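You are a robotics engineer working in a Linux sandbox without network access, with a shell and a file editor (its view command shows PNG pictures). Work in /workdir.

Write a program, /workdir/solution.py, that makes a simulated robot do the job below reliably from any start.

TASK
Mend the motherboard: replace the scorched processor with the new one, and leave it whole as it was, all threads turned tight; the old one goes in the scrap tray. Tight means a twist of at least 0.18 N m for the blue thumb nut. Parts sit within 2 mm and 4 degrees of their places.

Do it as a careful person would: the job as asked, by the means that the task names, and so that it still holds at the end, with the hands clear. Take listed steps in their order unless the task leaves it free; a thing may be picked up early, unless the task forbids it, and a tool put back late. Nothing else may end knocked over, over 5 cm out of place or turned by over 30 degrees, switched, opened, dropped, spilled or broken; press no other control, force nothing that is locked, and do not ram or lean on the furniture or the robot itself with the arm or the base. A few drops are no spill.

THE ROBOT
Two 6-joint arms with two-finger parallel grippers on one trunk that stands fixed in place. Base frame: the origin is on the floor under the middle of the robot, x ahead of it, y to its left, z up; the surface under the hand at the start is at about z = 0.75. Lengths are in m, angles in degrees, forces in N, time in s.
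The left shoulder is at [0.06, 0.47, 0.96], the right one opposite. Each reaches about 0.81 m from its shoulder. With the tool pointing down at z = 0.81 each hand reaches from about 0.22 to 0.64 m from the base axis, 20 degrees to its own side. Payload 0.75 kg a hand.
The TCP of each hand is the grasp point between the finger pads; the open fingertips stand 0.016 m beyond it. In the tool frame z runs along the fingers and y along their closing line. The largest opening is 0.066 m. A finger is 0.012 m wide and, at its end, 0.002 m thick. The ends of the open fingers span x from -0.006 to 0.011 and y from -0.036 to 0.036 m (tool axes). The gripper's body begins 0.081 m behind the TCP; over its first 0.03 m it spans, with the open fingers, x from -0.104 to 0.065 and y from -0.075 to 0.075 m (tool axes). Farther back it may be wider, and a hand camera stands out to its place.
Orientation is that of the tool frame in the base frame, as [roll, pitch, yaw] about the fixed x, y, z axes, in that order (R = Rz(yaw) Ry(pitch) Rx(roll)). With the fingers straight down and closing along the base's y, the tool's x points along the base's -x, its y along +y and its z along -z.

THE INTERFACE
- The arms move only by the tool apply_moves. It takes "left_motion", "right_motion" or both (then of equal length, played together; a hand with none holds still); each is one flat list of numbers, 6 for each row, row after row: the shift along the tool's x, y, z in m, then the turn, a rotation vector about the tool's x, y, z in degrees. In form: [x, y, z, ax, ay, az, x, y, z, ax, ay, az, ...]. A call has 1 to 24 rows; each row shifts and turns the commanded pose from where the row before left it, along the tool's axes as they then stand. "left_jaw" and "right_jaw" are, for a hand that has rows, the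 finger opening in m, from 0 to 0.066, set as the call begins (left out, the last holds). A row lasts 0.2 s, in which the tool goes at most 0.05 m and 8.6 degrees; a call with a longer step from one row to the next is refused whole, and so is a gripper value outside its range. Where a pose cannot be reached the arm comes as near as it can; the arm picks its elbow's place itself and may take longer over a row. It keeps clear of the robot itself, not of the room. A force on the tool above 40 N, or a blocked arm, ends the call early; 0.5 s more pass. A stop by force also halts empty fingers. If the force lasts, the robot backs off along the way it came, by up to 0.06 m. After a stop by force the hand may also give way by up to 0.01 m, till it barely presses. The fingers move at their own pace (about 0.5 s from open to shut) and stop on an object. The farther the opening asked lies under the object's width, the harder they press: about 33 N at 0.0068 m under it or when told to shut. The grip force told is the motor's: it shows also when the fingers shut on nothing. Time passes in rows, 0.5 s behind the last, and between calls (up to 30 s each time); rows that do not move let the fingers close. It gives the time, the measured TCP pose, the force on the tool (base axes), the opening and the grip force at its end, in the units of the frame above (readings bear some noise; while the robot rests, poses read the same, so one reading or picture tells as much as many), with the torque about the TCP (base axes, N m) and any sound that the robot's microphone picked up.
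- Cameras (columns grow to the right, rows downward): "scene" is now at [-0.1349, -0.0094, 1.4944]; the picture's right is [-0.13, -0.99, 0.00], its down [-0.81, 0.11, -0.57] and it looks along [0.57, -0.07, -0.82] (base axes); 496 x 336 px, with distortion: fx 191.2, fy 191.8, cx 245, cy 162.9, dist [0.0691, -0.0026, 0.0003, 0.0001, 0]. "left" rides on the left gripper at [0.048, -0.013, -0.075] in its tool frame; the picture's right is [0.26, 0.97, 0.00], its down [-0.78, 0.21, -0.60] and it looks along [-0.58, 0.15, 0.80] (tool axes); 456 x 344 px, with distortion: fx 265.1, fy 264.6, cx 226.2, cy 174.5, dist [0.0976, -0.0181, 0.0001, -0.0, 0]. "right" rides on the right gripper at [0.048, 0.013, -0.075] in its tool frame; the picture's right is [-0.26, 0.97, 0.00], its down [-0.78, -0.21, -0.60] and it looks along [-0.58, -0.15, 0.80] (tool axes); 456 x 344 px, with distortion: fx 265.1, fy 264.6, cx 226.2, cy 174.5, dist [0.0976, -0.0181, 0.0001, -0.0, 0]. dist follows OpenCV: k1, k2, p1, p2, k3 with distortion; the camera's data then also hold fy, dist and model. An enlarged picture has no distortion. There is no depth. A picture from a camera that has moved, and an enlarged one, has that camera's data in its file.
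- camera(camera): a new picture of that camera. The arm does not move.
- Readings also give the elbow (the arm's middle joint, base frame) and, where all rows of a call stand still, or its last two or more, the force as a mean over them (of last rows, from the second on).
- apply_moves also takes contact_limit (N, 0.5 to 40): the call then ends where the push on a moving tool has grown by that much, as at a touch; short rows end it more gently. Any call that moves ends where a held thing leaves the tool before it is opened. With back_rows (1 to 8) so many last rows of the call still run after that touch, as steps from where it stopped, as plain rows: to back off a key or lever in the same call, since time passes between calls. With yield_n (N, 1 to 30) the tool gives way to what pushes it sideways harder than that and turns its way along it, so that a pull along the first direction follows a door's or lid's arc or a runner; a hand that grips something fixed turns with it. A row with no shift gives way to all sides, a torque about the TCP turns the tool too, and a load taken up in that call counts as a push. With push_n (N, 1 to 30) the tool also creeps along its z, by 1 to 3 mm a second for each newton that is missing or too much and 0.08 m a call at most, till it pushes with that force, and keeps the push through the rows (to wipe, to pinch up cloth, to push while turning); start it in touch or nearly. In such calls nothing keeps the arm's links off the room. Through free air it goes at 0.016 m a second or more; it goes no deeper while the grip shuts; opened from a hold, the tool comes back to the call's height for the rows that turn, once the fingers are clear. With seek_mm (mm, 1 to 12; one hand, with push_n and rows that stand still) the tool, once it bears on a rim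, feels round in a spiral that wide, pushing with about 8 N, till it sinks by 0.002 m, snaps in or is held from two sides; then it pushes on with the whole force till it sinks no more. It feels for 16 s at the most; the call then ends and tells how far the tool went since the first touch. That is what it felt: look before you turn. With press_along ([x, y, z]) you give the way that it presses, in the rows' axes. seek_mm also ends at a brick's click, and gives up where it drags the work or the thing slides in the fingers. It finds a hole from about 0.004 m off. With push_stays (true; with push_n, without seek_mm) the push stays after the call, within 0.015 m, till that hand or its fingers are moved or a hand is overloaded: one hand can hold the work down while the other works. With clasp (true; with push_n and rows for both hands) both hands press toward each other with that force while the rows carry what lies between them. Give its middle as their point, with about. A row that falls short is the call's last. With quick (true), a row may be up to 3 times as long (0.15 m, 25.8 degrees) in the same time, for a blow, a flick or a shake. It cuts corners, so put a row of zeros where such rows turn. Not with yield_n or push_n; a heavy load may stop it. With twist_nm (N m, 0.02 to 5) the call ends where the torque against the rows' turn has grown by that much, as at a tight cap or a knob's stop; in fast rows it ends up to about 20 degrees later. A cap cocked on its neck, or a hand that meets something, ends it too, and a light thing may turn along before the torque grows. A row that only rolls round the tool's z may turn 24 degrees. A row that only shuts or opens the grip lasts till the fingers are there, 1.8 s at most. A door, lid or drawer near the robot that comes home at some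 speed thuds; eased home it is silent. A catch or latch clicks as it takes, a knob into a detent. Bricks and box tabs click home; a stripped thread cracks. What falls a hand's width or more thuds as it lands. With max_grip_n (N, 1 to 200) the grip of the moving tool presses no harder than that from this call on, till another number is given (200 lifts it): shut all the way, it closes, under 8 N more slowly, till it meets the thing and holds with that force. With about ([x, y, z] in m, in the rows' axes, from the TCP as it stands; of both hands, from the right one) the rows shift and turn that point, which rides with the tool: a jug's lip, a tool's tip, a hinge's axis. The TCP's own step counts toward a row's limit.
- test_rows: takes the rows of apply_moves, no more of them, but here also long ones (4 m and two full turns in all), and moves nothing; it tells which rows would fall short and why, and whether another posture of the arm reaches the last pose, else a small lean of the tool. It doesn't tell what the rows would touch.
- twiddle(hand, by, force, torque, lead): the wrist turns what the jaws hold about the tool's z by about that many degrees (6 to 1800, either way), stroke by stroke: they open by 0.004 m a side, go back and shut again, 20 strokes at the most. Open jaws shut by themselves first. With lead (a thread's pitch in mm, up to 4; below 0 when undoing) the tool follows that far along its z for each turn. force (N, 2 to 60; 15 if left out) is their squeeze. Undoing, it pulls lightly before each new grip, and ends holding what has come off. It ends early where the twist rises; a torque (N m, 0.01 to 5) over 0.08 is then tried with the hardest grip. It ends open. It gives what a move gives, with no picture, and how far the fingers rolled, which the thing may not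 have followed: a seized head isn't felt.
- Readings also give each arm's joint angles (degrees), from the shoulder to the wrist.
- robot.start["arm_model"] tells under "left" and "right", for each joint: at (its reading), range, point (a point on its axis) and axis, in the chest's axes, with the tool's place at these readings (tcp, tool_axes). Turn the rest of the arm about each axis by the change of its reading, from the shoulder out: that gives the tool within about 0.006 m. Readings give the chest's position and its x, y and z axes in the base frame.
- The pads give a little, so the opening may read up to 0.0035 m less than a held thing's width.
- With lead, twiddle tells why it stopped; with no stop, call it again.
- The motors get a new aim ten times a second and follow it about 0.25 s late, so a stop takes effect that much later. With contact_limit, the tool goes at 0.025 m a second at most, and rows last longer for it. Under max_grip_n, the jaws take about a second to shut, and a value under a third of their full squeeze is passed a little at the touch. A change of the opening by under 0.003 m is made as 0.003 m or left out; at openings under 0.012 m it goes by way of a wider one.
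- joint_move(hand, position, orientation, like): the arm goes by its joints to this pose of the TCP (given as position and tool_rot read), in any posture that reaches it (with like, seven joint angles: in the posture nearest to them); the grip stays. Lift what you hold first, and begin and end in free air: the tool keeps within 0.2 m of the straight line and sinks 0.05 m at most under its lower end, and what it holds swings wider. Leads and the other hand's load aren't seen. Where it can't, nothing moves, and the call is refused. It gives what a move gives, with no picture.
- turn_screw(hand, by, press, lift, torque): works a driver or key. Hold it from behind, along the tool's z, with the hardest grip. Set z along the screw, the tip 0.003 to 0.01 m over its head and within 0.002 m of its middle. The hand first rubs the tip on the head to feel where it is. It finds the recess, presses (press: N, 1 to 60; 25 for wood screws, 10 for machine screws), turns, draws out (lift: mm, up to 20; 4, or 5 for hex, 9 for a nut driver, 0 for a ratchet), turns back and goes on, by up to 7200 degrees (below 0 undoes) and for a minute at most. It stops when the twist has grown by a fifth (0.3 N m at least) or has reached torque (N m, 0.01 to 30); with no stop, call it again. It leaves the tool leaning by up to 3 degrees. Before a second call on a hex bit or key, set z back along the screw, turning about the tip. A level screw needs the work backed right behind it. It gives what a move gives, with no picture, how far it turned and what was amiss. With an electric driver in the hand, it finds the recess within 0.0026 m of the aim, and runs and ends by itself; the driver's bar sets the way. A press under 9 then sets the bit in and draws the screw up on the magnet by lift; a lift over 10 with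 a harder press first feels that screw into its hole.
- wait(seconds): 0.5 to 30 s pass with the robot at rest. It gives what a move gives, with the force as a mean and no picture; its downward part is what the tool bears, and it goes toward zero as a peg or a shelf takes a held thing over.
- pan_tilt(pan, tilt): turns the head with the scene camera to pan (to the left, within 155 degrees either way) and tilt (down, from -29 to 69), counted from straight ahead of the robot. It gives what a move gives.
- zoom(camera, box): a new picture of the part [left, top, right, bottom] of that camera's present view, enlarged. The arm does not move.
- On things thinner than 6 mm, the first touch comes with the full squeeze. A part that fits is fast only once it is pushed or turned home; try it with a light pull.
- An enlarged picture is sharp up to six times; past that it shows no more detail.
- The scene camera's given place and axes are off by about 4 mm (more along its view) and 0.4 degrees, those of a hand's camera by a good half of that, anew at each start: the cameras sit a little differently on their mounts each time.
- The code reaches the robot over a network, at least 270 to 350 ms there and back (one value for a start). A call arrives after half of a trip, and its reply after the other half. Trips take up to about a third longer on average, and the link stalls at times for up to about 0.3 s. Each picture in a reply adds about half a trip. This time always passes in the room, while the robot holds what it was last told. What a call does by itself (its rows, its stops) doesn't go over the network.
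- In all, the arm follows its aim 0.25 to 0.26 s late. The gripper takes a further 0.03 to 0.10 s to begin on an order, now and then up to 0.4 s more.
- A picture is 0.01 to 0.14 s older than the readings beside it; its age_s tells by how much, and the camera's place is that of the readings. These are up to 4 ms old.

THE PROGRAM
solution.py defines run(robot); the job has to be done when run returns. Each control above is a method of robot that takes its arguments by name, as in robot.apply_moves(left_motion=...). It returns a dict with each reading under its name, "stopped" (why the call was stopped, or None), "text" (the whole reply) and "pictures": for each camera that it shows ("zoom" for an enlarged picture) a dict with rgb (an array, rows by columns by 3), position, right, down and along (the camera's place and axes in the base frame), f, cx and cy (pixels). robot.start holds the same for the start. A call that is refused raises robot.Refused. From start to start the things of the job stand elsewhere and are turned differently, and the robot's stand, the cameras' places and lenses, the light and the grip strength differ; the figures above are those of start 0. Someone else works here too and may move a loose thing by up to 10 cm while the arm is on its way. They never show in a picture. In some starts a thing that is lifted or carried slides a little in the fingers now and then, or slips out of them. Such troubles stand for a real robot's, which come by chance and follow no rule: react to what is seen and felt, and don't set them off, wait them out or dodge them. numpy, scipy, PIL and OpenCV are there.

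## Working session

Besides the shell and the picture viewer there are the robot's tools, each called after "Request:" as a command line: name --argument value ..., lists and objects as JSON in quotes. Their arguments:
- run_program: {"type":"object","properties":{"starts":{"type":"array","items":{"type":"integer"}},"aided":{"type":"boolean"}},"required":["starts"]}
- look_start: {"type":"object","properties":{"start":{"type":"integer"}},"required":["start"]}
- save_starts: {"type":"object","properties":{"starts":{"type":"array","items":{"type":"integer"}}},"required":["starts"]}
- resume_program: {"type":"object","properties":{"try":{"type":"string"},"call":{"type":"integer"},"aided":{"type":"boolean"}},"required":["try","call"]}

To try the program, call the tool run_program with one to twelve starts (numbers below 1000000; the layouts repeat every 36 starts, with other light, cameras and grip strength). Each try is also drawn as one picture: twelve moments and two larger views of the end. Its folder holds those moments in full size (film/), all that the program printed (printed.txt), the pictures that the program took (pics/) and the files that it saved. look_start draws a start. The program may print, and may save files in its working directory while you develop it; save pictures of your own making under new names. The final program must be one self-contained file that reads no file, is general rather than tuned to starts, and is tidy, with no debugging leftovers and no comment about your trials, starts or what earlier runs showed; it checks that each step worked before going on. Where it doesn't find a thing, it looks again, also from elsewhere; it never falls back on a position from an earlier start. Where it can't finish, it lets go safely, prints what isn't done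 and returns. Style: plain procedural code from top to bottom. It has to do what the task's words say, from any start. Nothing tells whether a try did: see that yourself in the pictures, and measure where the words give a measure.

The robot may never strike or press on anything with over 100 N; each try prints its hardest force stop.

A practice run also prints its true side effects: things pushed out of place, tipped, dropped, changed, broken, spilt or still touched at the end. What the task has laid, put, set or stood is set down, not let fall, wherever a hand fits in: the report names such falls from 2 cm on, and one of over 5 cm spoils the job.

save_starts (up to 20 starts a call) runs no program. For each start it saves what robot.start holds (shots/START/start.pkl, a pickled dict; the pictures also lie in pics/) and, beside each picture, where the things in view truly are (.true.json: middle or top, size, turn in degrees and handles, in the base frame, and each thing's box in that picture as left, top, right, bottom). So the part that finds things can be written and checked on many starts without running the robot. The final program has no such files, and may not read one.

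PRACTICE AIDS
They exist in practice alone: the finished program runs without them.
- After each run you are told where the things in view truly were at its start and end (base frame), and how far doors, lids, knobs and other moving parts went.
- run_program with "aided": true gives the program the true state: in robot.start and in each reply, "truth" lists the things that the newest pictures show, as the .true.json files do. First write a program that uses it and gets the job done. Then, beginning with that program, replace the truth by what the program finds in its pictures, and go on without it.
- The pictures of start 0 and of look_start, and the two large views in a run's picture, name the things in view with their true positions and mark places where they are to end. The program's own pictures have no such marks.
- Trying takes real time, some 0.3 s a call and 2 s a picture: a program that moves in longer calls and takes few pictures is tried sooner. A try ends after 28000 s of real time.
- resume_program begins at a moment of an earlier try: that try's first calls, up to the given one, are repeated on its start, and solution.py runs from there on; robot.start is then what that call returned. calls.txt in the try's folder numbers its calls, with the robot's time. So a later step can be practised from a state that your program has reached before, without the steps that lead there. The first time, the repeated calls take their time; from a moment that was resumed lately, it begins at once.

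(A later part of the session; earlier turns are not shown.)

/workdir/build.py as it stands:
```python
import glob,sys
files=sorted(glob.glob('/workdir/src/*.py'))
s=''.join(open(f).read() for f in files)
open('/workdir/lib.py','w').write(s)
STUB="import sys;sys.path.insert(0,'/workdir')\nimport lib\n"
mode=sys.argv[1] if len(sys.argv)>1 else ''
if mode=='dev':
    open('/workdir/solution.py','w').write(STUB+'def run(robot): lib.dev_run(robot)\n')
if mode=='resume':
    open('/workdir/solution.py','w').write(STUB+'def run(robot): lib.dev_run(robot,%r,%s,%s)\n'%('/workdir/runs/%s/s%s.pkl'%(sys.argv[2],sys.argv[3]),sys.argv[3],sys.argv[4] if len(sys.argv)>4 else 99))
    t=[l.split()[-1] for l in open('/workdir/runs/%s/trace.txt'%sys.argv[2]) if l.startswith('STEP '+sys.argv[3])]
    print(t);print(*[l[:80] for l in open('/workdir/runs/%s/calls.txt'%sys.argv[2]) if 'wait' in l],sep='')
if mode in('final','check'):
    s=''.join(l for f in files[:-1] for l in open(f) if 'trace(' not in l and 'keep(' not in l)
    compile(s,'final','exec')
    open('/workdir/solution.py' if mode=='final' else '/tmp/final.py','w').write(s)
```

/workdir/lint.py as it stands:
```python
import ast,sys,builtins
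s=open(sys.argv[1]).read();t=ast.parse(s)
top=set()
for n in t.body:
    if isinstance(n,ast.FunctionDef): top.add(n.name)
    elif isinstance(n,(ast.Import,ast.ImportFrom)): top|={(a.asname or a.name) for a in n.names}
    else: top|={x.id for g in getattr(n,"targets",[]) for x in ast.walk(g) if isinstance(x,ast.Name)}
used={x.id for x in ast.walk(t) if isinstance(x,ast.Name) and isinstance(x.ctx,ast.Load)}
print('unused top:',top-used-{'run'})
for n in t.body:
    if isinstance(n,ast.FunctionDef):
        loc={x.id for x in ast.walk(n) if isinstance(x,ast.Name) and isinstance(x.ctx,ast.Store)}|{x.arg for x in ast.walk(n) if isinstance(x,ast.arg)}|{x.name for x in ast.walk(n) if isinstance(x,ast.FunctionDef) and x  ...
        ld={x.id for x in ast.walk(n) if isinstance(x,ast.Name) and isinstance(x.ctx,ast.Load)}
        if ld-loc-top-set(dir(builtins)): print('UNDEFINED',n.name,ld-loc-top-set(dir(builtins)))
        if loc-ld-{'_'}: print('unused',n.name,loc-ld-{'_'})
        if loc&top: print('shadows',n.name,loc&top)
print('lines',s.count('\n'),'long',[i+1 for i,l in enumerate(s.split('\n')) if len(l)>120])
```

```bash
cd /workdir; python3 build.py final; python3 lint.py solution.py; wc solution.py; diff final_045.txt solution.py
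```

```text
unused top: set()
UNDEFINED run {'trouble'}
lines 1594 long []
 1594  9309 71957 solution.py
421a422,423
> GRIPPER_BODY = [(-0.108, 0, -0.097), (0, -0.075, -0.097), (0, 0.075, -0.097), (0.061, 0, -0.08)]
> LEAFLET_WIDTH, LEAFLET_SLANT = 0.42, 0.5
433c435
<                error=(np.zeros(6), 0.0), trim=np.zeros((2, 6)), adrift=True)
---
>                error=(np.zeros(6), 0.0), trim=np.zeros((2, 6)), adrift=True, leaflet=pose((2, 0, 0)))
662,664c664,667
<     camera, nose = transform(T, [(0.044, 0, -0.09), (-0.108, 0, -0.1)])[:, 0]
<     excess = [(stretch(arm, T) - 0.57) / 0.005, (np.pi - tilt_of(T)) / (5 * DEG),
<               (0.235 - camera) / 0.005, (nose - 0.62) / 0.02, (roll - 150 * DEG) / DEG]
---
>     x, y, z = transform(inv(arm["leaflet"]) @ T, GRIPPER_BODY).T
>     overlap = np.minimum(x - LEAFLET_SLANT * z, LEAFLET_WIDTH / 2 + 0.02 - np.abs(y)).max()
>     excess = [(stretch(arm, T) - 0.57) / 0.005, (np.pi - tilt_of(T)) / (5 * DEG), (roll - 150 * DEG) / DEG,
>               (0.235 - transform(T, (0.044, 0, -0.09))[0]) / 0.005, (overlap + 0.03) / 0.004]
962a966,976
> def leaflet_pose(white, places):
>     """The middle of the leaflet's foot, with x pointing into the leaflet; None if it does not show."""
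>     sheet = cv2.morphologyEx(np.uint8(white), cv2.MORPH_CLOSE, np.ones((3, 3)))
>     for pixels in blobs(cv2.morphologyEx(sheet, cv2.MORPH_OPEN, np.ones((3, 3))), 300):
>         points = places[pixels[:, 1], pixels[:, 0]]
>         left, right = points[np.argmin(points @ [1, -1])], points[np.argmin(points @ [1, 1])]
>         if abs(norm(left - right) - LEAFLET_WIDTH) < 0.03:
>             return level([*(left + right) / 2, TABLE_Z], np.arctan2(right[0] - left[0], left[1] - right[1]))
>     return None
> 
> 
964c978
<     """With the arms out of the way, note where the board and the tray are and where the mat is bare."""
---
>     """With the arms out of the way, note where the board, the tray and the leaflet are and where the mat is bare."""
979d992
<     bare = inside & (light > 0.62 * np.median(light[inside])) & (tint > 0.55 * usual) & (tint < usual + 0.15)
981c994,995
<     bare = cv2.medianBlur(np.uint8(bare & (np.abs(from_board) >= [0.11, 0.1]).any(2)), 3)
---
>     bright = (light > 0.62 * np.median(light[inside])) & (np.abs(from_board) >= [0.11, 0.1]).any(2)
>     bare = cv2.medianBlur(np.uint8(bright & inside & (tint > 0.55 * usual) & (tint < usual + 0.15)), 3)
982a997,1000
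>     leaflet = leaflet_pose(bright & (tint < 0.55 * usual) & (tint > -0.3), places)
>     if leaflet is not None:
>         for arm in world["arms"]:
>             arm["leaflet"] = leaflet
```

```bash
cd /workdir; sed -n 1,420p solution.py
```

```text
"""Replace the scorched processor of a motherboard.

The joint readings are too rough for this work, so each hand finds its true pose from the
speckled print of the circuit board, which the head camera photographs first.
Poses are 4x4 matrices; lengths are in m and angles in rad.
"""
import cv2
import numpy as np
from numpy.linalg import inv, norm
from scipy.optimize import least_squares
from scipy.spatial.transform import Rotation

DEG = np.pi / 180
TABLE_Z = 0.75

# The board's frame: origin under the socket, x along the studs, y toward the ports.
PCB_Z = 0.7686
PCB = (-0.1, 0.1, -0.095, 0.085, PCB_Z, PCB_Z)
SCREWS = np.array([[x, y, PCB_Z + 0.0009] for x in (-0.09, 0.09) for y in (-0.085, 0.075)])
LABEL = np.array([-0.06, -0.08, PCB_Z])
STUD_X = 0.0665
STUD_TOP = 0.794
NUT_TOP = 0.801
FITTINGS = [(-0.069, 0.069, -0.068, -0.052, PCB_Z, 0.772), (-0.05, 0.046, 0.042, 0.064, PCB_Z, 0.778),
            (-0.067, 0.071, 0.066, 0.081, PCB_Z, 0.779), (-0.03, 0.03, -0.026, 0.026, PCB_Z, 0.778)]
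COOLER = [(-0.03, 0.03, -0.027, 0.027, 0.779, 0.814), (-0.077, 0.077, -0.012, 0.012, 0.783, 0.786),
          (-0.077, -0.055, -0.011, 0.011, 0.786, NUT_TOP), (0.055, 0.077, -0.011, 0.011, 0.786, NUT_TOP)]

# "Tool" poses have the tool's axes, but their origin lies midway between the ends of the fingers.
TIPS = np.array([[1, 0, 0, 0.0044], [0, 1, 0, 0], [0, 0, 1, 0.016], [0, 0, 0, 1.0]])
REAL_JOINTS = [0, 1, 3, 4, 5, 6]


# ---------------------------------------------------------------- geometry

def pose(shift=(0, 0, 0), turn=(0, 0, 0)):
    T = np.eye(4)
    T[:3, :3] = cv2.Rodrigues(np.array(turn, float))[0]
    T[:3, 3] = shift
    return T


def level(position, yaw):
    return pose(position, (0, 0, yaw))


def raised(T, height):
    return pose((0, 0, height)) @ T


def transform(T, points):
    return np.asarray(points, float) @ T[:3, :3].T + T[:3, 3]


def turn_of(T):
    return Rotation.from_matrix(T[:3, :3]).as_rotvec()


def yaw_of(T):
    return np.arctan2(T[1, 0] - T[0, 1], T[0, 0] + T[1, 1])


def tilt_of(T):
    return np.arccos(np.clip(T[2, 2], -1, 1))


def wrap(angle):
    return (angle + np.pi) % (2 * np.pi) - np.pi


def gap(A, B):
    """Shift and turn, in the outer axes, that lead from pose A to pose B."""
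    return np.r_[B[:3, 3] - A[:3, 3], turn_of(B[:3, :3] @ A[:3, :3].T)]


def apart(A, B):
    """About how far a point 0.1 m from the origin moves between two poses."""
    return norm(gap(A, B) * [1, 1, 1, 0.1, 0.1, 0.1])


def nudged(T, step):
    """The inverse of gap: nudged(A, gap(A, B)) is B."""
    U = pose(turn=step[3:]) @ T
    U[:3, 3] = T[:3, 3] + step[:3]
    return U


def hand_down(point, heading, lean=0.0):
    """Tool pose with its camera looking along heading and its fingers leaning out that way."""
    return level(point, heading) @ pose(turn=(0, np.pi - lean, 0))


def heading_of(T):
    return np.arctan2(-T[0, 1], T[1, 1])


# ---------------------------------------------------------------- pictures

def stated_pose(pic):
    T = pose(pic["position"])
    T[:3, :3] = Rotation.from_matrix(np.column_stack([pic["right"], pic["down"], pic["along"]])).as_matrix()
    return T


def project(pic, cam, points):
    Q = transform(inv(cam), points)
    z = np.maximum(Q[..., 2], 1e-3)
    x, y = Q[..., 0] / z, Q[..., 1] / z
    k = pic.get("dist", np.zeros(5))
    r2 = np.minimum(x * x + y * y, 2.0)
    s = 1 + k[0] * r2 + k[1] * r2 * r2
    u = x * s + 2 * k[2] * x * y + k[3] * (r2 + 2 * x * x)
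    v = y * s + 2 * k[3] * x * y + k[2] * (r2 + 2 * y * y)
    return np.stack([pic["cx"] + pic["f"] * u, pic["cy"] + pic.get("fy", pic["f"]) * v], -1)


def rays(pic, cam, pixels):
    K = np.array([[pic["f"], 0, pic["cx"]], [0, pic.get("fy", pic["f"]), pic["cy"]], [0, 0, 1.0]])
    dist = np.asarray(pic.get("dist", np.zeros(5)), float)
    n = cv2.undistortPoints(np.array(pixels, float).reshape(-1, 1, 2), K, dist).reshape(-1, 2)
    return np.column_stack([n, np.ones(len(n))]) @ cam[:3, :3].T


def on_plane(pic, cam, pixels, z):
    d = rays(pic, cam, pixels)
    return cam[:3, 3] + d * ((z - cam[2, 3]) / d[:, 2])[:, None]


def sample(image, pixels):
    pixels = pixels.astype(np.float32)
    return cv2.remap(image, pixels[..., 0], pixels[..., 1], cv2.INTER_LINEAR)


def from_above(pic, cam, image, middle, half, step):
    """The image as it lies on the level square round `middle`; columns follow x and rows y."""
    g = np.arange(-half, half + step / 2, step)
    x, y = np.meshgrid(g, g)
    return sample(image, project(pic, cam, np.stack([x, y, 0 * x], -1) + middle))


def grey(pic):
    return pic["rgb"].astype(np.float32) @ np.float32([0.3, 0.59, 0.11])


def peak(scores):
    """Sub-pixel place and height of the best score; height 0 if it lies on the border."""
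    _, best, _, (x, y) = cv2.minMaxLoc(scores)
    if not (0 < x < scores.shape[1] - 1 and 0 < y < scores.shape[0] - 1):
        return np.array([x, y], float), 0.0
    a, b, c = np.array([scores[y, x - 1:x + 2], scores[y - 1:y + 2, x]]).T
    return np.array([x, y]) + 0.5 * (a - c) / np.minimum(a - 2 * b + c, -1e-9), best


def box_points(box, grow=0.0):
    return np.array([[x, y, z] for x in np.linspace(box[0] - grow, box[1] + grow, 5)
                     for y in (box[2] - grow, box[3] + grow) for z in box[4:]])


def hull_mask(pic, cam, solids):
    mask = np.zeros(pic["rgb"].shape[:2], np.uint8)
    for points in solids:
        pixels = np.clip(project(pic, cam, points), -5000, 5000).round().astype(np.int32)
        cv2.fillConvexPoly(mask, cv2.convexHull(pixels), 1)
    return mask


def blobs(mask, least):
    """Pixels (column, row) of each patch of the mask that has at least so many, largest first."""
    count, labels, stats, _ = cv2.connectedComponentsWithStats(mask.astype(np.uint8))
    order = sorted(range(1, count), key=lambda i: -stats[i, 4])
    return [np.argwhere(labels == i)[:, ::-1] for i in order if stats[i, 4] >= least]


def solve_pose(residuals, start, prior, spread):
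    """The pose near `start` with the least residuals, held to `prior` within the six spreads."""
    def cost(step):
        T = nudged(start, step)
        r = residuals(T)
        return np.r_[r / (1 + r * r) ** 0.33, gap(prior, T) / spread]
    fit = least_squares(cost, np.zeros(6), x_scale=[1e-3] * 3 + [1e-2] * 3, max_nfev=25, ftol=1e-4)
    return nudged(start, fit.x)


def blueness(pic):
    """Above 0 on the blue of the thumb nuts."""
    r, g, b = cv2.split(cv2.GaussianBlur(pic["rgb"].astype(np.float32), (0, 0), 0.7))
    return (b - 0.5 * (r + g)) / (b + 60) - 0.29


def polyline(corners, spacing, trim=0.0):
    """Points along a chain of corners, with its direction at each."""
    points, directions = [], []
    for a, b in zip(np.asarray(corners, float)[:-1], np.asarray(corners, float)[1:]):
        length = norm(b - a)
        for s in np.linspace(trim, length - trim, max(2, round(length / spacing))):
            points.append(a + (b - a) * s / length)
            directions.append((b - a) / length)
    return np.array(points), np.array(directions)


def edge_normals(pic, cam, points, directions, outward):
    """Pixels of edge points, and the edge's normals there, pointing out of the thing."""
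    pixels = project(pic, cam, points)
    normals = (project(pic, cam, points + 1e-4 * directions) - pixels)[:, ::-1] * [1, -1]
    side = np.sign(((project(pic, cam, points + 1e-4 * outward) - pixels) * normals).sum(1))
    return pixels, normals * (side / np.maximum(norm(normals, axis=1), 1e-12))[:, None]


def find_edges(image, pixels, normals, reach):
    """Along each normal, the pixel at which the image falls most steeply, and how steeply."""
    steps = np.arange(-reach - 1.5, reach + 1.6, 0.5)
    line = pixels[:, None] + steps[:, None] * normals[:, None]
    profile = sum(sample(image, line + s * normals[:, None, ::-1] * [1, -1]) for s in (-1, 0, 1)) / 3
    fall = profile[:, :-4] - profile[:, 4:]
    steps, rows = steps[2:-2], np.arange(len(pixels))
    best = (fall * (1 - 0.3 * (steps / (reach + 1)) ** 2))[:, 1:-1].argmax(1) + 1
    a, b, c = (fall[rows, best + k] for k in (-1, 0, 1))
    offset = steps[best] + np.clip(0.25 * (a - c) / np.minimum(a - 2 * b + c, -1e-9), -0.5, 0.5)
    found = pixels + offset[:, None] * normals
    inside = ((found > 4) & (found < np.array(image.shape[1::-1]) - 5)).all(1)
    return found, b * inside


# ---------------------------------------------------------------- the board as a landmark

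MAP_STEP, MAP_HALF = 0.0005, 0.13
MATCH_STAGES = [(28, 44, 2.2, 5.0), (16, 8, 1.2, 2.0), (12, 4, 1.0, 1.2)]


def enlarged(robot, camera, whole, cam, points):
    """A new, enlarged picture of that part of a camera's whole picture which holds the points."""
    pixels, size = project(whole, cam, points), np.array(whole["rgb"].shape[1::-1])
    low = np.clip(pixels.min(0), 0, size - 30)
    high = np.clip(pixels.max(0), low + 20, size)
    return robot.zoom(camera=camera, box=[*low.tolist(), *high.tolist()])["pictures"]["zoom"]


def scene_zoom(world, points):
    return enlarged(world["robot"], "scene", world["overview"], world["eye"], points)


def find_blue(pic, cam, z):
    """Middles of the nut-sized blue things whose middle is at height z."""
    found = []
    for pixels in blobs(cv2.morphologyEx(np.uint8(blueness(pic) > 0), cv2.MORPH_OPEN, np.ones((3, 3))), 12):
        middle = on_plane(pic, cam, pixels.mean(0), z)[0]
        if 0.00028 < len(pixels) * (transform(inv(cam), middle)[2] / pic["f"]) ** 2 < 0.0011:
            found.append(middle)
    return found


def board_from_nuts(pic, cam):
    nuts = find_blue(pic, cam, NUT_TOP - 0.0075)
    pairs = [(a, b) for a in nuts for b in nuts if abs(norm(a - b) - 2 * STUD_X) < 0.008]
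    boards = [level([*(a + b)[:2] / 2, 0], np.arctan2(*(b - a)[1::-1])) for a, b in pairs]
    return max(boards, default=None,
               key=lambda B: from_above(pic, inv(B) @ cam, grey(pic), LABEL, 0.005, 0.001).mean()
               - from_above(pic, inv(B) @ cam, grey(pic), LABEL * [-0.5, 1, 1], 0.005, 0.001).mean())


def view_from_screws(pic, cam):
    """The head camera's pose in the board's frame, refined on the four corner screws."""
    step = 0.00025
    radius = np.hypot(*np.mgrid[-16:17, -16:17]) * step
    ring = cv2.GaussianBlur(np.float32((radius > 0.0013) & (radius < 0.0028)), (0, 0), 1.5)
    seen = []
    for screw in SCREWS:
        patch = from_above(pic, cam, grey(pic), screw, 40 * step, step)
        place, score = peak(cv2.matchTemplate(patch, ring, cv2.TM_CCOEFF_NORMED))
        if score < 0.4:
            return None
        seen.append(project(pic, cam, screw + [*(place - 24) * step, 0]))
    cam = solve_pose(lambda T: (project(pic, T, SCREWS) - seen).ravel() / 0.15,
                     cam, cam, [0.05, 0.05, 0.005, 0.007, 0.007, 0.05])
    return cam if np.abs(project(pic, cam, SCREWS) - seen).max() < 0.8 else None


def speck_map(world, view, cam):
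    """The small bright marks of the board seen from above, and where they are in plain view."""
    pic = view["pic"]
    hidden = view["hidden"] | hull_mask(pic, cam, [box_points(box, 0.001) for box in world["raised"]])
    layers = np.dstack([cv2.GaussianBlur(grey(pic), (0, 0), 0.6), np.float32(1 - hidden)])
    top, free = cv2.split(from_above(pic, cam, layers, (0, 0, PCB_Z), MAP_HALF, MAP_STEP))
    return cv2.morphologyEx(top, cv2.MORPH_TOPHAT, np.ones((9, 9))) * (free > 0.99), free > 0.99


def match_specks(world, view, cam, size, reach, blur):
    """Points of the board's print and the pixels at which this view shows them."""
    known, known_free = world["specks"]
    seen, seen_free = speck_map(world, view, cam)
    free = known_free & seen_free
    known, seen = (cv2.GaussianBlur(m * (free | (reach > 20)), (0, 0), blur) for m in (known, seen))
    zero, span, wide = round(MAP_HALF / MAP_STEP), np.arange(-size, size + 1), size + reach
    points, shifts = [], []
    for i in range(zero - 180 + size, zero + 161 - size, size * 2 // 3):
        for j in range(zero - 190 + size, zero + 191 - size, size * 2 // 3):
            window = np.s_[i - size:i + size + 1, j - size:j + size + 1]
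            patch = known[window]
            if free[window].mean() < 0.5 or patch.std() < 2.5:
                continue
            area = seen[i - wide:i + wide + 1, j - wide:j + wide + 1]
            place, score = peak(cv2.matchTemplate(area, patch, cv2.TM_CCOEFF_NORMED))
            if score > (0.4 if reach > 20 else 0.65):
                w = np.maximum(patch - patch.mean(), 0) ** 2
                middle = np.array([j + w.sum(0) @ span / w.sum(), i + w.sum(1) @ span / w.sum()])
                points.append([*(middle - zero) * MAP_STEP, PCB_Z])
                shifts.append([*(place - reach) * MAP_STEP, 0])
    points, shifts = np.reshape(points, (-1, 3)), np.reshape(shifts, (-1, 3))
    return points, project(view["pic"], cam, points + shifts)


def match_board(world, view, cam, guess, spread, stages):
    """The camera's pose in the board's frame, and how many patches of the print agree with it."""
    pic = view["pic"]
    for size, reach, blur, tolerance in stages:
        points, pixels = match_specks(world, view, cam, size, reach, blur)
        if len(points) < 4:
            return cam, 0
        now = project(pic, cam, points)
        slopes = np.stack([(project(pic, nudged(cam, s / 100), points) - now) * 100 for s in np.diag(spread)], -1)
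        picks = np.random.default_rng(0).integers(len(points), size=(300, 4))
        picks[:100, 1:] = picks[:100, :1]
        A, b = slopes[picks].reshape(300, 8, 6), (pixels - now)[picks].reshape(300, 8, 1)
        At = A.transpose(0, 2, 1)
        tries = np.linalg.solve(At @ A + tolerance * np.eye(6), At @ b)[..., 0]
        agree = norm(np.einsum("nij,kj->kni", slopes, tries) - (pixels - now), axis=2) < tolerance
        good = agree[np.argmax(agree.sum(1) - 0.2 * (tries ** 2).sum(1))]
        if good.sum() < 3:
            return cam, 0
        cam = solve_pose(lambda T: (project(pic, T, points[good]) - pixels[good]).ravel() / (0.6 * tolerance),
                         cam, guess, spread)
    return cam, good.sum() * (good.mean() > 0.6)


def camera_from_board(world, view, search):
    """A hand camera's true pose, or None; with search, the view's own may be several degrees off."""
    guess = inv(world["board"]) @ view["cam"]
    spread = [0.01] * 3 + [3 * DEG] * 3 if search else [0.003] * 3 + [0.3 * DEG, 0.3 * DEG, DEG]
    tries = [(guess, MATCH_STAGES[1:]), (guess, MATCH_STAGES)]
    if search:
        tries += [(nudged(guess, [0, 0, 0, 0.08 * np.cos(a), 0.08 * np.sin(a), 0]), MATCH_STAGES)
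                  for a in np.arange(6) * np.pi / 3]
    for start, stages in tries:
        cam, count = match_board(world, view, start, guess, spread, stages)
        if count >= 8 and apart(start, cam) > 0.002:
            cam, count = match_board(world, view, cam, guess, spread, MATCH_STAGES[1:])
        if count >= (70 if search else 20):
            return world["board"] @ cam
    return None


def search_board(world):
    """Roughly where the dark rectangle of the board is now."""
    step, half = 0.002, 0.25
    pic = scene_zoom(world, box_points((-half, half, -half, half, PCB_Z, PCB_Z)) + world["board"][:3, 3])
    y, x = np.mgrid[-55:56, -55:56] * step
    shape = np.float32((x > PCB[0]) & (x < PCB[1]) & (y > PCB[2]) & (y < PCB[3]))
    dark, options = -np.log(cv2.GaussianBlur(grey(pic), (0, 0), 1) + 20), []
    for turn in np.arange(-75, 76) * DEG:
        board = world["board"] @ level((0, 0, 0), turn)
        top = from_above(pic, inv(board) @ world["eye"], dark, (0, 0, PCB_Z), half, step)
        place, score = peak(cv2.matchTemplate(top, shape, cv2.TM_CCOEFF_NORMED))
        options.append((score, board @ pose([*(place + 55) * step - half, 0])))
    return max(options, key=lambda option: option[0])[1]


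def map_board(world, board, extend=False):
    """Photograph the board from the head at about this place and note where exactly it is.

    The first picture becomes the map of its print; with extend, what shows now is added to the map.
    """
    view = dict(pic=scene_zoom(world, transform(board, box_points(PCB, 0.004))), hidden=0)
    cam = view_from_screws(view["pic"], inv(board) @ world["eye"])
    if cam is None:
        return False
    seen, free = speck_map(world, view, cam)
    if "specks" in world:
        known, known_free = world["specks"]
        if extend:
            world["specks"] = np.where(known_free, known, seen), known_free | free
        middle = on_plane(view["pic"], world["eye"], project(view["pic"], cam, (0, 0, PCB_Z)), PCB_Z)[0]
        world["board"] = level(middle * [1, 1, 0], yaw_of(world["eye"] @ inv(cam)))
    else:
        world.update(board=board, eye=board @ cam, specks=(seen, free))
    return True


def track_board(world, extend=False):
    if not map_board(world, world["board"], extend):
        board = search_board(world)
        if not map_board(world, board, extend) and apart(board, world["board"]) > 0.005:
            world["board"] = board


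def find_board(world):
    robot = world["robot"]
    world["raised"] = FITTINGS + COOLER
    for pan, tilt in ((0, 52), (0, 46), (20, 52), (-20, 52)):
        robot.pan_tilt(pan=pan, tilt=tilt)
        robot.wait(seconds=0.5)
        world["overview"] = robot.camera(camera="scene")["pictures"]["scene"]
        eye = world["eye"] = stated_pose(world["overview"])
        area = transform(level((0, 0, 0), pan * DEG), box_points((0.22, 0.7, -0.45, 0.45, TABLE_Z, TABLE_Z)))
        board = board_from_nuts(scene_zoom(world, area), eye)
        if board is not None:
            board = board_from_nuts(scene_zoom(world, transform(board, box_points(PCB))), eye)
        if board is not None and map_board(world, board):
            return
    raise RuntimeError("the motherboard was not found")


# ---------------------------------------------------------------- the arms

# A joint rests beyond its command by its sag, give or take its friction; both grow with the arm's reach.
SAG = np.radians([[0, -0.22, 0.4, 0, 0, 0], [0, 2.7, 0, 0, 0, 0]])
FRICTION = np.radians([[0.13, 0.05, 0.38, 0.12, 0.16, 0.11], [0, 1.62, 0, 0, 0, 0]])
TRIM_LIMIT = np.radians([0.2, 0.9, 0.4, 0.25, 0.3, 0.3])
TRIM_GAIN = np.array([0.4, 0.6, 0.15, 0.3, 0.3, 0.4])
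PLUMB = 1.18 * DEG  # the lean that puts the wrist right over the fingertips
CARRY_Z = 0.84
```

Request:
run_program --starts '[199,200,202,213,233,273,222,226,244,248,219,241]'

```text
start 199: the program ran to its end; ended at 1218 s after 640 calls; force stops 0; side effects: none; picture: runs/054_start199/film.png
truly, at the start (base frame, m): returned motherboard middle [0.377, 0.037, 0.772], turned -93.0 degrees; new processor middle [0.528, 0.265, 0.771], turned 137.0 degrees; heat sink middle [0.382, 0.036, 0.797], turned -93.0 degrees; blue thumb nut middle [0.386, 0.102, 0.794], turned -93.0 degrees; blue thumb nut middle [0.378, -0.03, 0.794], turned -93.0 degrees; scrap tray top [0.534, -0.168, 0.754], turned -74.0 degrees; scrap tray middle [0.534, -0.168, 0.761], turned -74.0 degrees; processor holder middle [0.495, 0.267, 0.76], turned -83.0 degrees
truly, at the end (base frame, m): returned motherboard middle [0.377, 0.037, 0.772], turned -93.0 degrees; heat sink middle [0.382, 0.036, 0.797], turned -93.0 degrees; blue thumb nut middle [0.385, 0.102, 0.794], turned 89.0 degrees; blue thumb nut middle [0.378, -0.03, 0.794], turned 118.0 degrees; scorched processor middle [0.531, -0.168, 0.756], turned 32.0 degrees; scrap tray top [0.534, -0.167, 0.754], turned -74.0 degrees

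start 200: the program ran to its end; ended at 1467 s after 756 calls; force stops 0; side effects: none; picture: runs/054_start200/film.png
truly, at the start (base frame, m): returned motherboard middle [0.376, 0.086, 0.772], turned -93.0 degrees; new processor middle [0.512, 0.269, 0.759], turned -110.0 degrees; heat sink middle [0.381, 0.086, 0.797], turned -93.0 degrees; blue thumb nut middle [0.384, 0.151, 0.794], turned -93.0 degrees; blue thumb nut middle [0.378, 0.02, 0.794], turned -93.0 degrees; scrap tray top [0.515, -0.132, 0.754], turned -101.0 degrees; processor holder middle [0.458, 0.294, 0.76], turned -77.0 degrees; scrap tray middle [0.515, -0.132, 0.761], turned -101.0 degrees; processor change leaflet middle [0.719, 0.056, 0.883], turned -90.0 degrees
truly, at the end (base frame, m): returned motherboard middle [0.376, 0.086, 0.772], turned -93.0 degrees; heat sink middle [0.381, 0.085, 0.797], turned -93.0 degrees; blue thumb nut middle [0.384, 0.151, 0.794], turned 112.0 degrees; blue thumb nut middle [0.378, 0.02, 0.794], turned 141.0 degrees; scorched processor middle [0.516, -0.134, 0.756], turned 37.0 degrees; scrap tray top [0.515, -0.132, 0.754], turned -101.0 degrees; processor holder middle [0.455, 0.296, 0.76], turned -75.0 degrees

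start 202: the program ran to its end; ended at 1257 s after 645 calls; force stops 0; side effects: none; picture: runs/054_start202/film.png
truly, at the start (base frame, m): returned motherboard middle [0.413, 0.02, 0.772], turned -92.0 degrees; new processor middle [0.383, 0.183, 0.758], turned 45.0 degrees; heat sink middle [0.418, 0.02, 0.797], turned -92.0 degrees; blue thumb nut middle [0.42, 0.086, 0.794], turned -92.0 degrees; blue thumb nut middle [0.415, -0.046, 0.794], turned -92.0 degrees; scrap tray top [0.489, -0.223, 0.754], turned -96.0 degrees; processor holder middle [0.45, 0.221, 0.76], turned -96.0 degrees; scrap tray middle [0.489, -0.223, 0.761], turned -96.0 degrees; processor change leaflet middle [0.718, -0.095, 0.883], turned -95.0 degrees
truly, at the end (base frame, m): returned motherboard middle [0.412, 0.02, 0.772], turned -92.0 degrees; heat sink middle [0.418, 0.019, 0.797], turned -92.0 degrees; blue thumb nut middle [0.42, 0.085, 0.794], turned 108.0 degrees; blue thumb nut middle [0.415, -0.047, 0.794], turned 116.0 degrees; scorched processor middle [0.492, -0.227, 0.756], turned 30.0 degrees; scrap tray top [0.489, -0.223, 0.754], turned -96.0 degrees

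start 213: the program ran to its end; ended at 1274 s after 668 calls; force stops 0; side effects: none; picture: runs/054_start213/film.png
truly, at the start (base frame, m): returned motherboard middle [0.399, 0.124, 0.772], turned -108.0 degrees; new processor middle [0.356, 0.32, 0.759], turned -148.0 degrees; heat sink middle [0.404, 0.122, 0.797], turned -108.0 degrees; blue thumb nut middle [0.425, 0.185, 0.794], turned -108.0 degrees; blue thumb nut middle [0.384, 0.06, 0.794], turned -108.0 degrees; scrap tray top [0.443, -0.138, 0.754], turned -106.0 degrees; scrap tray middle [0.443, -0.138, 0.761], turned -106.0 degrees; processor holder middle [0.399, 0.344, 0.76], turned -92.0 degrees; processor change leaflet middle [0.678, 0.062, 0.883], turned -82.0 degrees
truly, at the end (base frame, m): returned motherboard middle [0.399, 0.124, 0.772], turned -108.0 degrees; heat sink middle [0.403, 0.123, 0.797], turned -108.0 degrees; blue thumb nut middle [0.424, 0.185, 0.794], turned 82.0 degrees; blue thumb nut middle [0.383, 0.06, 0.794], turned 88.0 degrees; scorched processor middle [0.443, -0.138, 0.756], turned 41.0 degrees; scrap tray top [0.444, -0.138, 0.754], turned -106.0 degrees; processor holder middle [0.4, 0.344, 0.76], turned -92.0 degrees; folded yellow t-shirt middle [0.577, -0.426, 0.779], turned -89.0 degrees

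start 233: the program ran to its end; ended at 1436 s after 783 calls; force stops 0; side effects: none; picture: runs/054_start233/film.png
truly, at the start (base frame, m): returned motherboard middle [0.415, 0.04, 0.772], turned -106.0 degrees; new processor middle [0.478, 0.213, 0.764], turned 39.0 degrees; heat sink middle [0.42, 0.039, 0.797], turned -106.0 degrees; blue thumb nut middle [0.438, 0.103, 0.794], turned -106.0 degrees; blue thumb nut middle [0.402, -0.024, 0.794], turned -106.0 degrees; scrap tray top [0.464, -0.26, 0.754], turned -106.0 degrees; scrap tray middle [0.464, -0.26, 0.761], turned -106.0 degrees; processor holder middle [0.434, 0.245, 0.76], turned -94.0 degrees
truly, at the end (base frame, m): returned motherboard middle [0.414, 0.041, 0.772], turned -106.0 degrees; heat sink middle [0.42, 0.038, 0.797], turned -106.0 degrees; blue thumb nut middle [0.437, 0.103, 0.794], turned 110.0 degrees; blue thumb nut middle [0.401, -0.024, 0.794], turned 115.0 degrees; scorched processor middle [0.46, -0.262, 0.756], turned 28.0 degrees; scrap tray top [0.464, -0.26, 0.754], turned -106.0 degrees

start 273: the program ran to its end; ended at 2183 s after 1038 calls; force stops 0; side effects: none; picture: runs/054_start273/film.png
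truly, at the start (base frame, m): returned motherboard middle [0.495, 0.064, 0.772], turned -115.0 degrees; new processor middle [0.482, 0.314, 0.771], turned -169.0 degrees; heat sink middle [0.5, 0.062, 0.797], turned -115.0 degrees; blue thumb nut middle [0.528, 0.122, 0.794], turned -115.0 degrees; blue thumb nut middle [0.471, 0.003, 0.794], turned -115.0 degrees; scrap tray top [0.555, -0.202, 0.754], turned -103.0 degrees; processor holder middle [0.485, 0.302, 0.76], turned -93.0 degrees; scrap tray middle [0.555, -0.202, 0.761], turned -103.0 degrees
truly, at the end (base frame, m): returned motherboard middle [0.492, 0.067, 0.772], turned -116.0 degrees; heat sink middle [0.496, 0.066, 0.797], turned -116.0 degrees; blue thumb nut middle [0.525, 0.124, 0.794], turned 50.0 degrees; blue thumb nut middle [0.468, 0.005, 0.794], turned 86.0 degrees; scorched processor middle [0.553, -0.205, 0.756], turned 28.0 degrees; scrap tray top [0.555, -0.202, 0.754], turned -103.0 degrees

start 222: the program ran to its end; ended at 1854 s after 950 calls; force stops 0; side effects: none; picture: runs/054_start222/film.png
truly, at the start (base frame, m): returned motherboard middle [0.485, -0.069, 0.772], turned -100.0 degrees; new processor middle [0.446, 0.247, 0.759], turned -81.0 degrees; heat sink middle [0.49, -0.07, 0.797], turned -100.0 degrees; blue thumb nut middle [0.501, -0.005, 0.794], turned -100.0 degrees; blue thumb nut middle [0.478, -0.135, 0.794], turned -100.0 degrees; scrap tray top [0.517, -0.32, 0.754], turned -103.0 degrees; processor holder middle [0.46, 0.187, 0.76], turned -103.0 degrees; scrap tray middle [0.517, -0.32, 0.761], turned -103.0 degrees
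truly, at the end (base frame, m): returned motherboard middle [0.484, -0.069, 0.772], turned -100.0 degrees; new processor middle [0.489, -0.07, 0.777], turned -100.0 degrees; heat sink middle [0.488, -0.071, 0.797], turned -100.0 degrees; blue thumb nut middle [0.5, -0.005, 0.794], turned 109.0 degrees; blue thumb nut middle [0.478, -0.135, 0.794], turned 103.0 degrees; scorched processor middle [0.514, -0.323, 0.756], turned 18.0 degrees; scrap tray top [0.517, -0.32, 0.754], turned -103.0 degrees

start 226: the program ran to its end; ended at 1350 s after 732 calls; force stops 0; side effects: none; picture: runs/054_start226/film.png
truly, at the start (base frame, m): returned motherboard middle [0.389, 0.099, 0.772], turned -73.0 degrees; new processor middle [0.551, 0.366, 0.765], turned -55.0 degrees; heat sink middle [0.394, 0.101, 0.797], turned -73.0 degrees; blue thumb nut middle [0.374, 0.164, 0.794], turned -73.0 degrees; blue thumb nut middle [0.413, 0.038, 0.794], turned -73.0 degrees; scrap tray top [0.566, -0.133, 0.754], turned -99.0 degrees; processor holder middle [0.506, 0.337, 0.76], turned -88.0 degrees; scrap tray middle [0.566, -0.133, 0.761], turned -99.0 degrees; processor change leaflet middle [0.776, 0.199, 0.883], turned -80.0 degrees
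truly, at the end (base frame, m): returned motherboard middle [0.389, 0.1, 0.772], turned -73.0 degrees; heat sink middle [0.393, 0.102, 0.797], turned -73.0 degrees; blue thumb nut middle [0.374, 0.164, 0.794], turned 85.0 degrees; blue thumb nut middle [0.413, 0.038, 0.794], turned 135.0 degrees; scorched processor middle [0.564, -0.134, 0.756], turned 33.0 degrees; scrap tray top [0.566, -0.133, 0.754], turned -99.0 degrees; processor holder middle [0.502, 0.338, 0.76], turned -86.0 degrees

start 244: the program ran to its end; ended at 1194 s after 627 calls; force stops 0; side effects: none; picture: runs/054_start244/film.png
truly, at the start (base frame, m): returned motherboard middle [0.368, -0.009, 0.772], turned -86.0 degrees; new processor middle [0.439, 0.257, 0.764], turned -158.0 degrees; heat sink middle [0.373, -0.009, 0.797], turned -86.0 degrees; blue thumb nut middle [0.368, 0.057, 0.794], turned -86.0 degrees; blue thumb nut middle [0.378, -0.075, 0.794], turned -86.0 degrees; scrap tray top [0.411, -0.222, 0.754], turned -86.0 degrees; processor holder middle [0.388, 0.249, 0.76], turned -102.0 degrees; scrap tray middle [0.411, -0.222, 0.761], turned -86.0 degrees; processor change leaflet middle [0.65, -0.109, 0.883], turned -72.0 degrees
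truly, at the end (base frame, m): returned motherboard middle [0.368, -0.009, 0.772], turned -86.0 degrees; heat sink middle [0.374, -0.008, 0.797], turned -86.0 degrees; blue thumb nut middle [0.368, 0.057, 0.794], turned 130.0 degrees; blue thumb nut middle [0.378, -0.075, 0.794], turned 117.0 degrees; scorched processor middle [0.412, -0.223, 0.756], turned 35.0 degrees; scrap tray top [0.411, -0.221, 0.754], turned -86.0 degrees; folded yellow t-shirt middle [0.577, -0.526, 0.779], turned -89.0 degrees; folded yellow t-shirt middle [0.595, -0.533, 0.759], turned -91.0 degrees; processor holder middle [0.388, 0.249, 0.76], turned -102.0 degrees; yellow t-shirt middle [0.612, 0.58, 0.793], its own corners (two of the hem, then the upper outer ends) [[0.49, 0.591, 0.756], [0.628, 0.597, 0.755], [0.503, 0.481, 0.758], [0.533, 0.647, 0.755]], the middle of its top edge [0.745, 0.556, 0.763], 13% lying open

start 248: the program ran to its end; ended at 1790 s after 879 calls; force stops 0; side effects: none; picture: runs/054_start248/film.png
truly, at the start (base frame, m): returned motherboard middle [0.454, 0.064, 0.772], turned -87.0 degrees; new processor middle [0.471, 0.248, 0.757], turned 179.0 degrees; heat sink middle [0.459, 0.064, 0.797], turned -87.0 degrees; blue thumb nut middle [0.456, 0.13, 0.794], turned -87.0 degrees; blue thumb nut middle [0.463, -0.001, 0.794], turned -87.0 degrees; scrap tray top [0.527, -0.212, 0.754], turned -99.0 degrees; processor holder middle [0.503, 0.305, 0.76], turned -114.0 degrees; scrap tray middle [0.527, -0.212, 0.761], turned -99.0 degrees
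truly, at the end (base frame, m): returned motherboard middle [0.454, 0.064, 0.772], turned -87.0 degrees; heat sink middle [0.459, 0.063, 0.797], turned -87.0 degrees; blue thumb nut middle [0.456, 0.13, 0.794], turned 115.0 degrees; blue thumb nut middle [0.462, -0.002, 0.794], turned -144.0 degrees; scorched processor middle [0.524, -0.22, 0.756], turned 28.0 degrees; scrap tray top [0.527, -0.212, 0.754], turned -99.0 degrees

start 219: the program ran to its end; ended at 1240 s after 656 calls; force stops 0; side effects: none; picture: runs/054_start219/film.png
truly, at the start (base frame, m): returned motherboard middle [0.374, -0.033, 0.772], turned -78.0 degrees; new processor middle [0.352, 0.175, 0.759], turned 90.0 degrees; heat sink middle [0.379, -0.031, 0.797], turned -78.0 degrees; blue thumb nut middle [0.365, 0.033, 0.794], turned -78.0 degrees; blue thumb nut middle [0.392, -0.096, 0.794], turned -78.0 degrees; scrap tray top [0.411, -0.261, 0.754], turned -63.0 degrees; scrap tray middle [0.411, -0.261, 0.761], turned -63.0 degrees; processor holder middle [0.401, 0.2, 0.76], turned -95.0 degrees; processor change leaflet middle [0.665, -0.128, 0.883], turned -79.0 degrees
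truly, at the end (base frame, m): returned motherboard middle [0.373, -0.033, 0.772], turned -78.0 degrees; heat sink middle [0.378, -0.032, 0.797], turned -78.0 degrees; blue thumb nut middle [0.365, 0.033, 0.794], turned 130.0 degrees; blue thumb nut middle [0.392, -0.096, 0.794], turned 154.0 degrees; scorched processor middle [0.406, -0.26, 0.756], turned 29.0 degrees; scrap tray top [0.411, -0.26, 0.754], turned -63.0 degrees; folded yellow t-shirt middle [0.577, -0.576, 0.779], turned -89.0 degrees; scrap tray middle [0.411, -0.26, 0.761], turned -63.0 degrees; yellow t-shirt middle [0.612, 0.53, 0.793], its own corners (two of the hem, then the upper outer ends) [[0.49, 0.541, 0.756], [0.628, 0.547, 0.755], [0.503, 0.431, 0.758], [0.533, 0.597, 0.755]], the middle of its top edge [0.745, 0.506, 0.763], 13% lying open; folded yellow t-shirt middle [0.595, -0.583, 0.759], turned -91.0 degrees

start 241: the program ran to its end; ended at 1679 s after 848 calls; force stops 0; side effects: none; picture: runs/054_start241/film.png
truly, at the start (base frame, m): returned motherboard middle [0.468, -0.04, 0.772], turned -85.0 degrees; new processor middle [0.495, 0.14, 0.772], turned -102.0 degrees; heat sink middle [0.473, -0.039, 0.797], turned -85.0 degrees; blue thumb nut middle [0.467, 0.027, 0.794], turned -85.0 degrees; blue thumb nut middle [0.48, -0.105, 0.794], turned -85.0 degrees; scrap tray top [0.555, -0.26, 0.754], turned -85.0 degrees; scrap tray middle [0.555, -0.26, 0.761], turned -85.0 degrees; processor holder middle [0.494, 0.163, 0.76], turned -102.0 degrees
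truly, at the end (base frame, m): returned motherboard middle [0.467, -0.038, 0.772], turned -84.0 degrees; heat sink middle [0.473, -0.038, 0.797], turned -84.0 degrees; blue thumb nut middle [0.466, 0.028, 0.794], turned 107.0 degrees; blue thumb nut middle [0.479, -0.103, 0.794], turned 138.0 degrees; scorched processor middle [0.552, -0.258, 0.756], turned 23.0 degrees; scrap tray top [0.555, -0.26, 0.754], turned -85.0 degrees
```

```bash
cd /workdir; for d in runs/054_*; do echo "== $d: $(cat $d/printed.txt | tr '\n' '|' | cut -c1-300)"; done; ls runs/054_start248; tail -60 runs/054_start248/calls.txt | cut -c1-200
```

```text
== runs/054_start199: 
== runs/054_start200: 
== runs/054_start202: 
== runs/054_start213: 
== runs/054_start219: 
== runs/054_start222: 
== runs/054_start226: 
== runs/054_start233: 
== runs/054_start241: 
== runs/054_start244: 
== runs/054_start248: 
== runs/054_start273: 
calls.txt
film
film.png
pics
printed.txt
solution.py
820 1682.8 s apply_moves
821 1684.9 s apply_moves
822 1687.0 s apply_moves
823 1689.1 s apply_moves
824 1691.2 s apply_moves
825 1695.7 s apply_moves
826 1696.1 s camera
827 1698.3 s apply_moves
828 1700.0 s apply_moves
829 1701.5 s apply_moves
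830 1703.6 s apply_moves
831 1705.7 s apply_moves
832 1707.8 s apply_moves
833 1709.9 s apply_moves
834 1712.2 s apply_moves
835 1714.2 s apply_moves
836 1718.7 s apply_moves
837 1719.1 s camera
838 1721.6 s apply_moves
839 1723.3 s apply_moves
840 1724.8 s apply_moves
841 1726.9 s apply_moves
842 1729.0 s apply_moves
843 1731.0 s apply_moves
844 1733.1 s apply_moves
845 1735.2 s apply_moves
846 1737.3 s apply_moves
847 1741.9 s apply_moves
848 1742.2 s camera
849 1744.5 s apply_moves
850 1746.0 s apply_moves
851 1748.1 s apply_moves
852 1750.2 s apply_moves
853 1752.5 s apply_moves
854 1752.8 s camera
855 1755.4 s apply_moves
856 1757.0 s apply_moves
857 1758.5 s apply_moves
858 1759.6 s apply_moves
859 1760.7 s apply_moves
860 1761.8 s apply_moves
861 1762.9 s apply_moves
862 1764.0 s apply_moves
863 1765.1 s apply_moves
864 1766.2 s apply_moves
865 1767.2 s apply_moves
866 1768.3 s apply_moves
867 1769.4 s apply_moves
868 1770.5 s apply_moves
869 1771.5 s apply_moves
870 1772.6 s apply_moves
871 1773.7 s apply_moves
872 1774.8 s apply_moves
873 1775.9 s apply_moves
874 1777.8 s apply_moves
875 1779.5 s apply_moves
876 1779.8 s camera
877 1780.8 s zoom
878 1784.1 s apply_moves
879 1789.4 s apply_moves
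```

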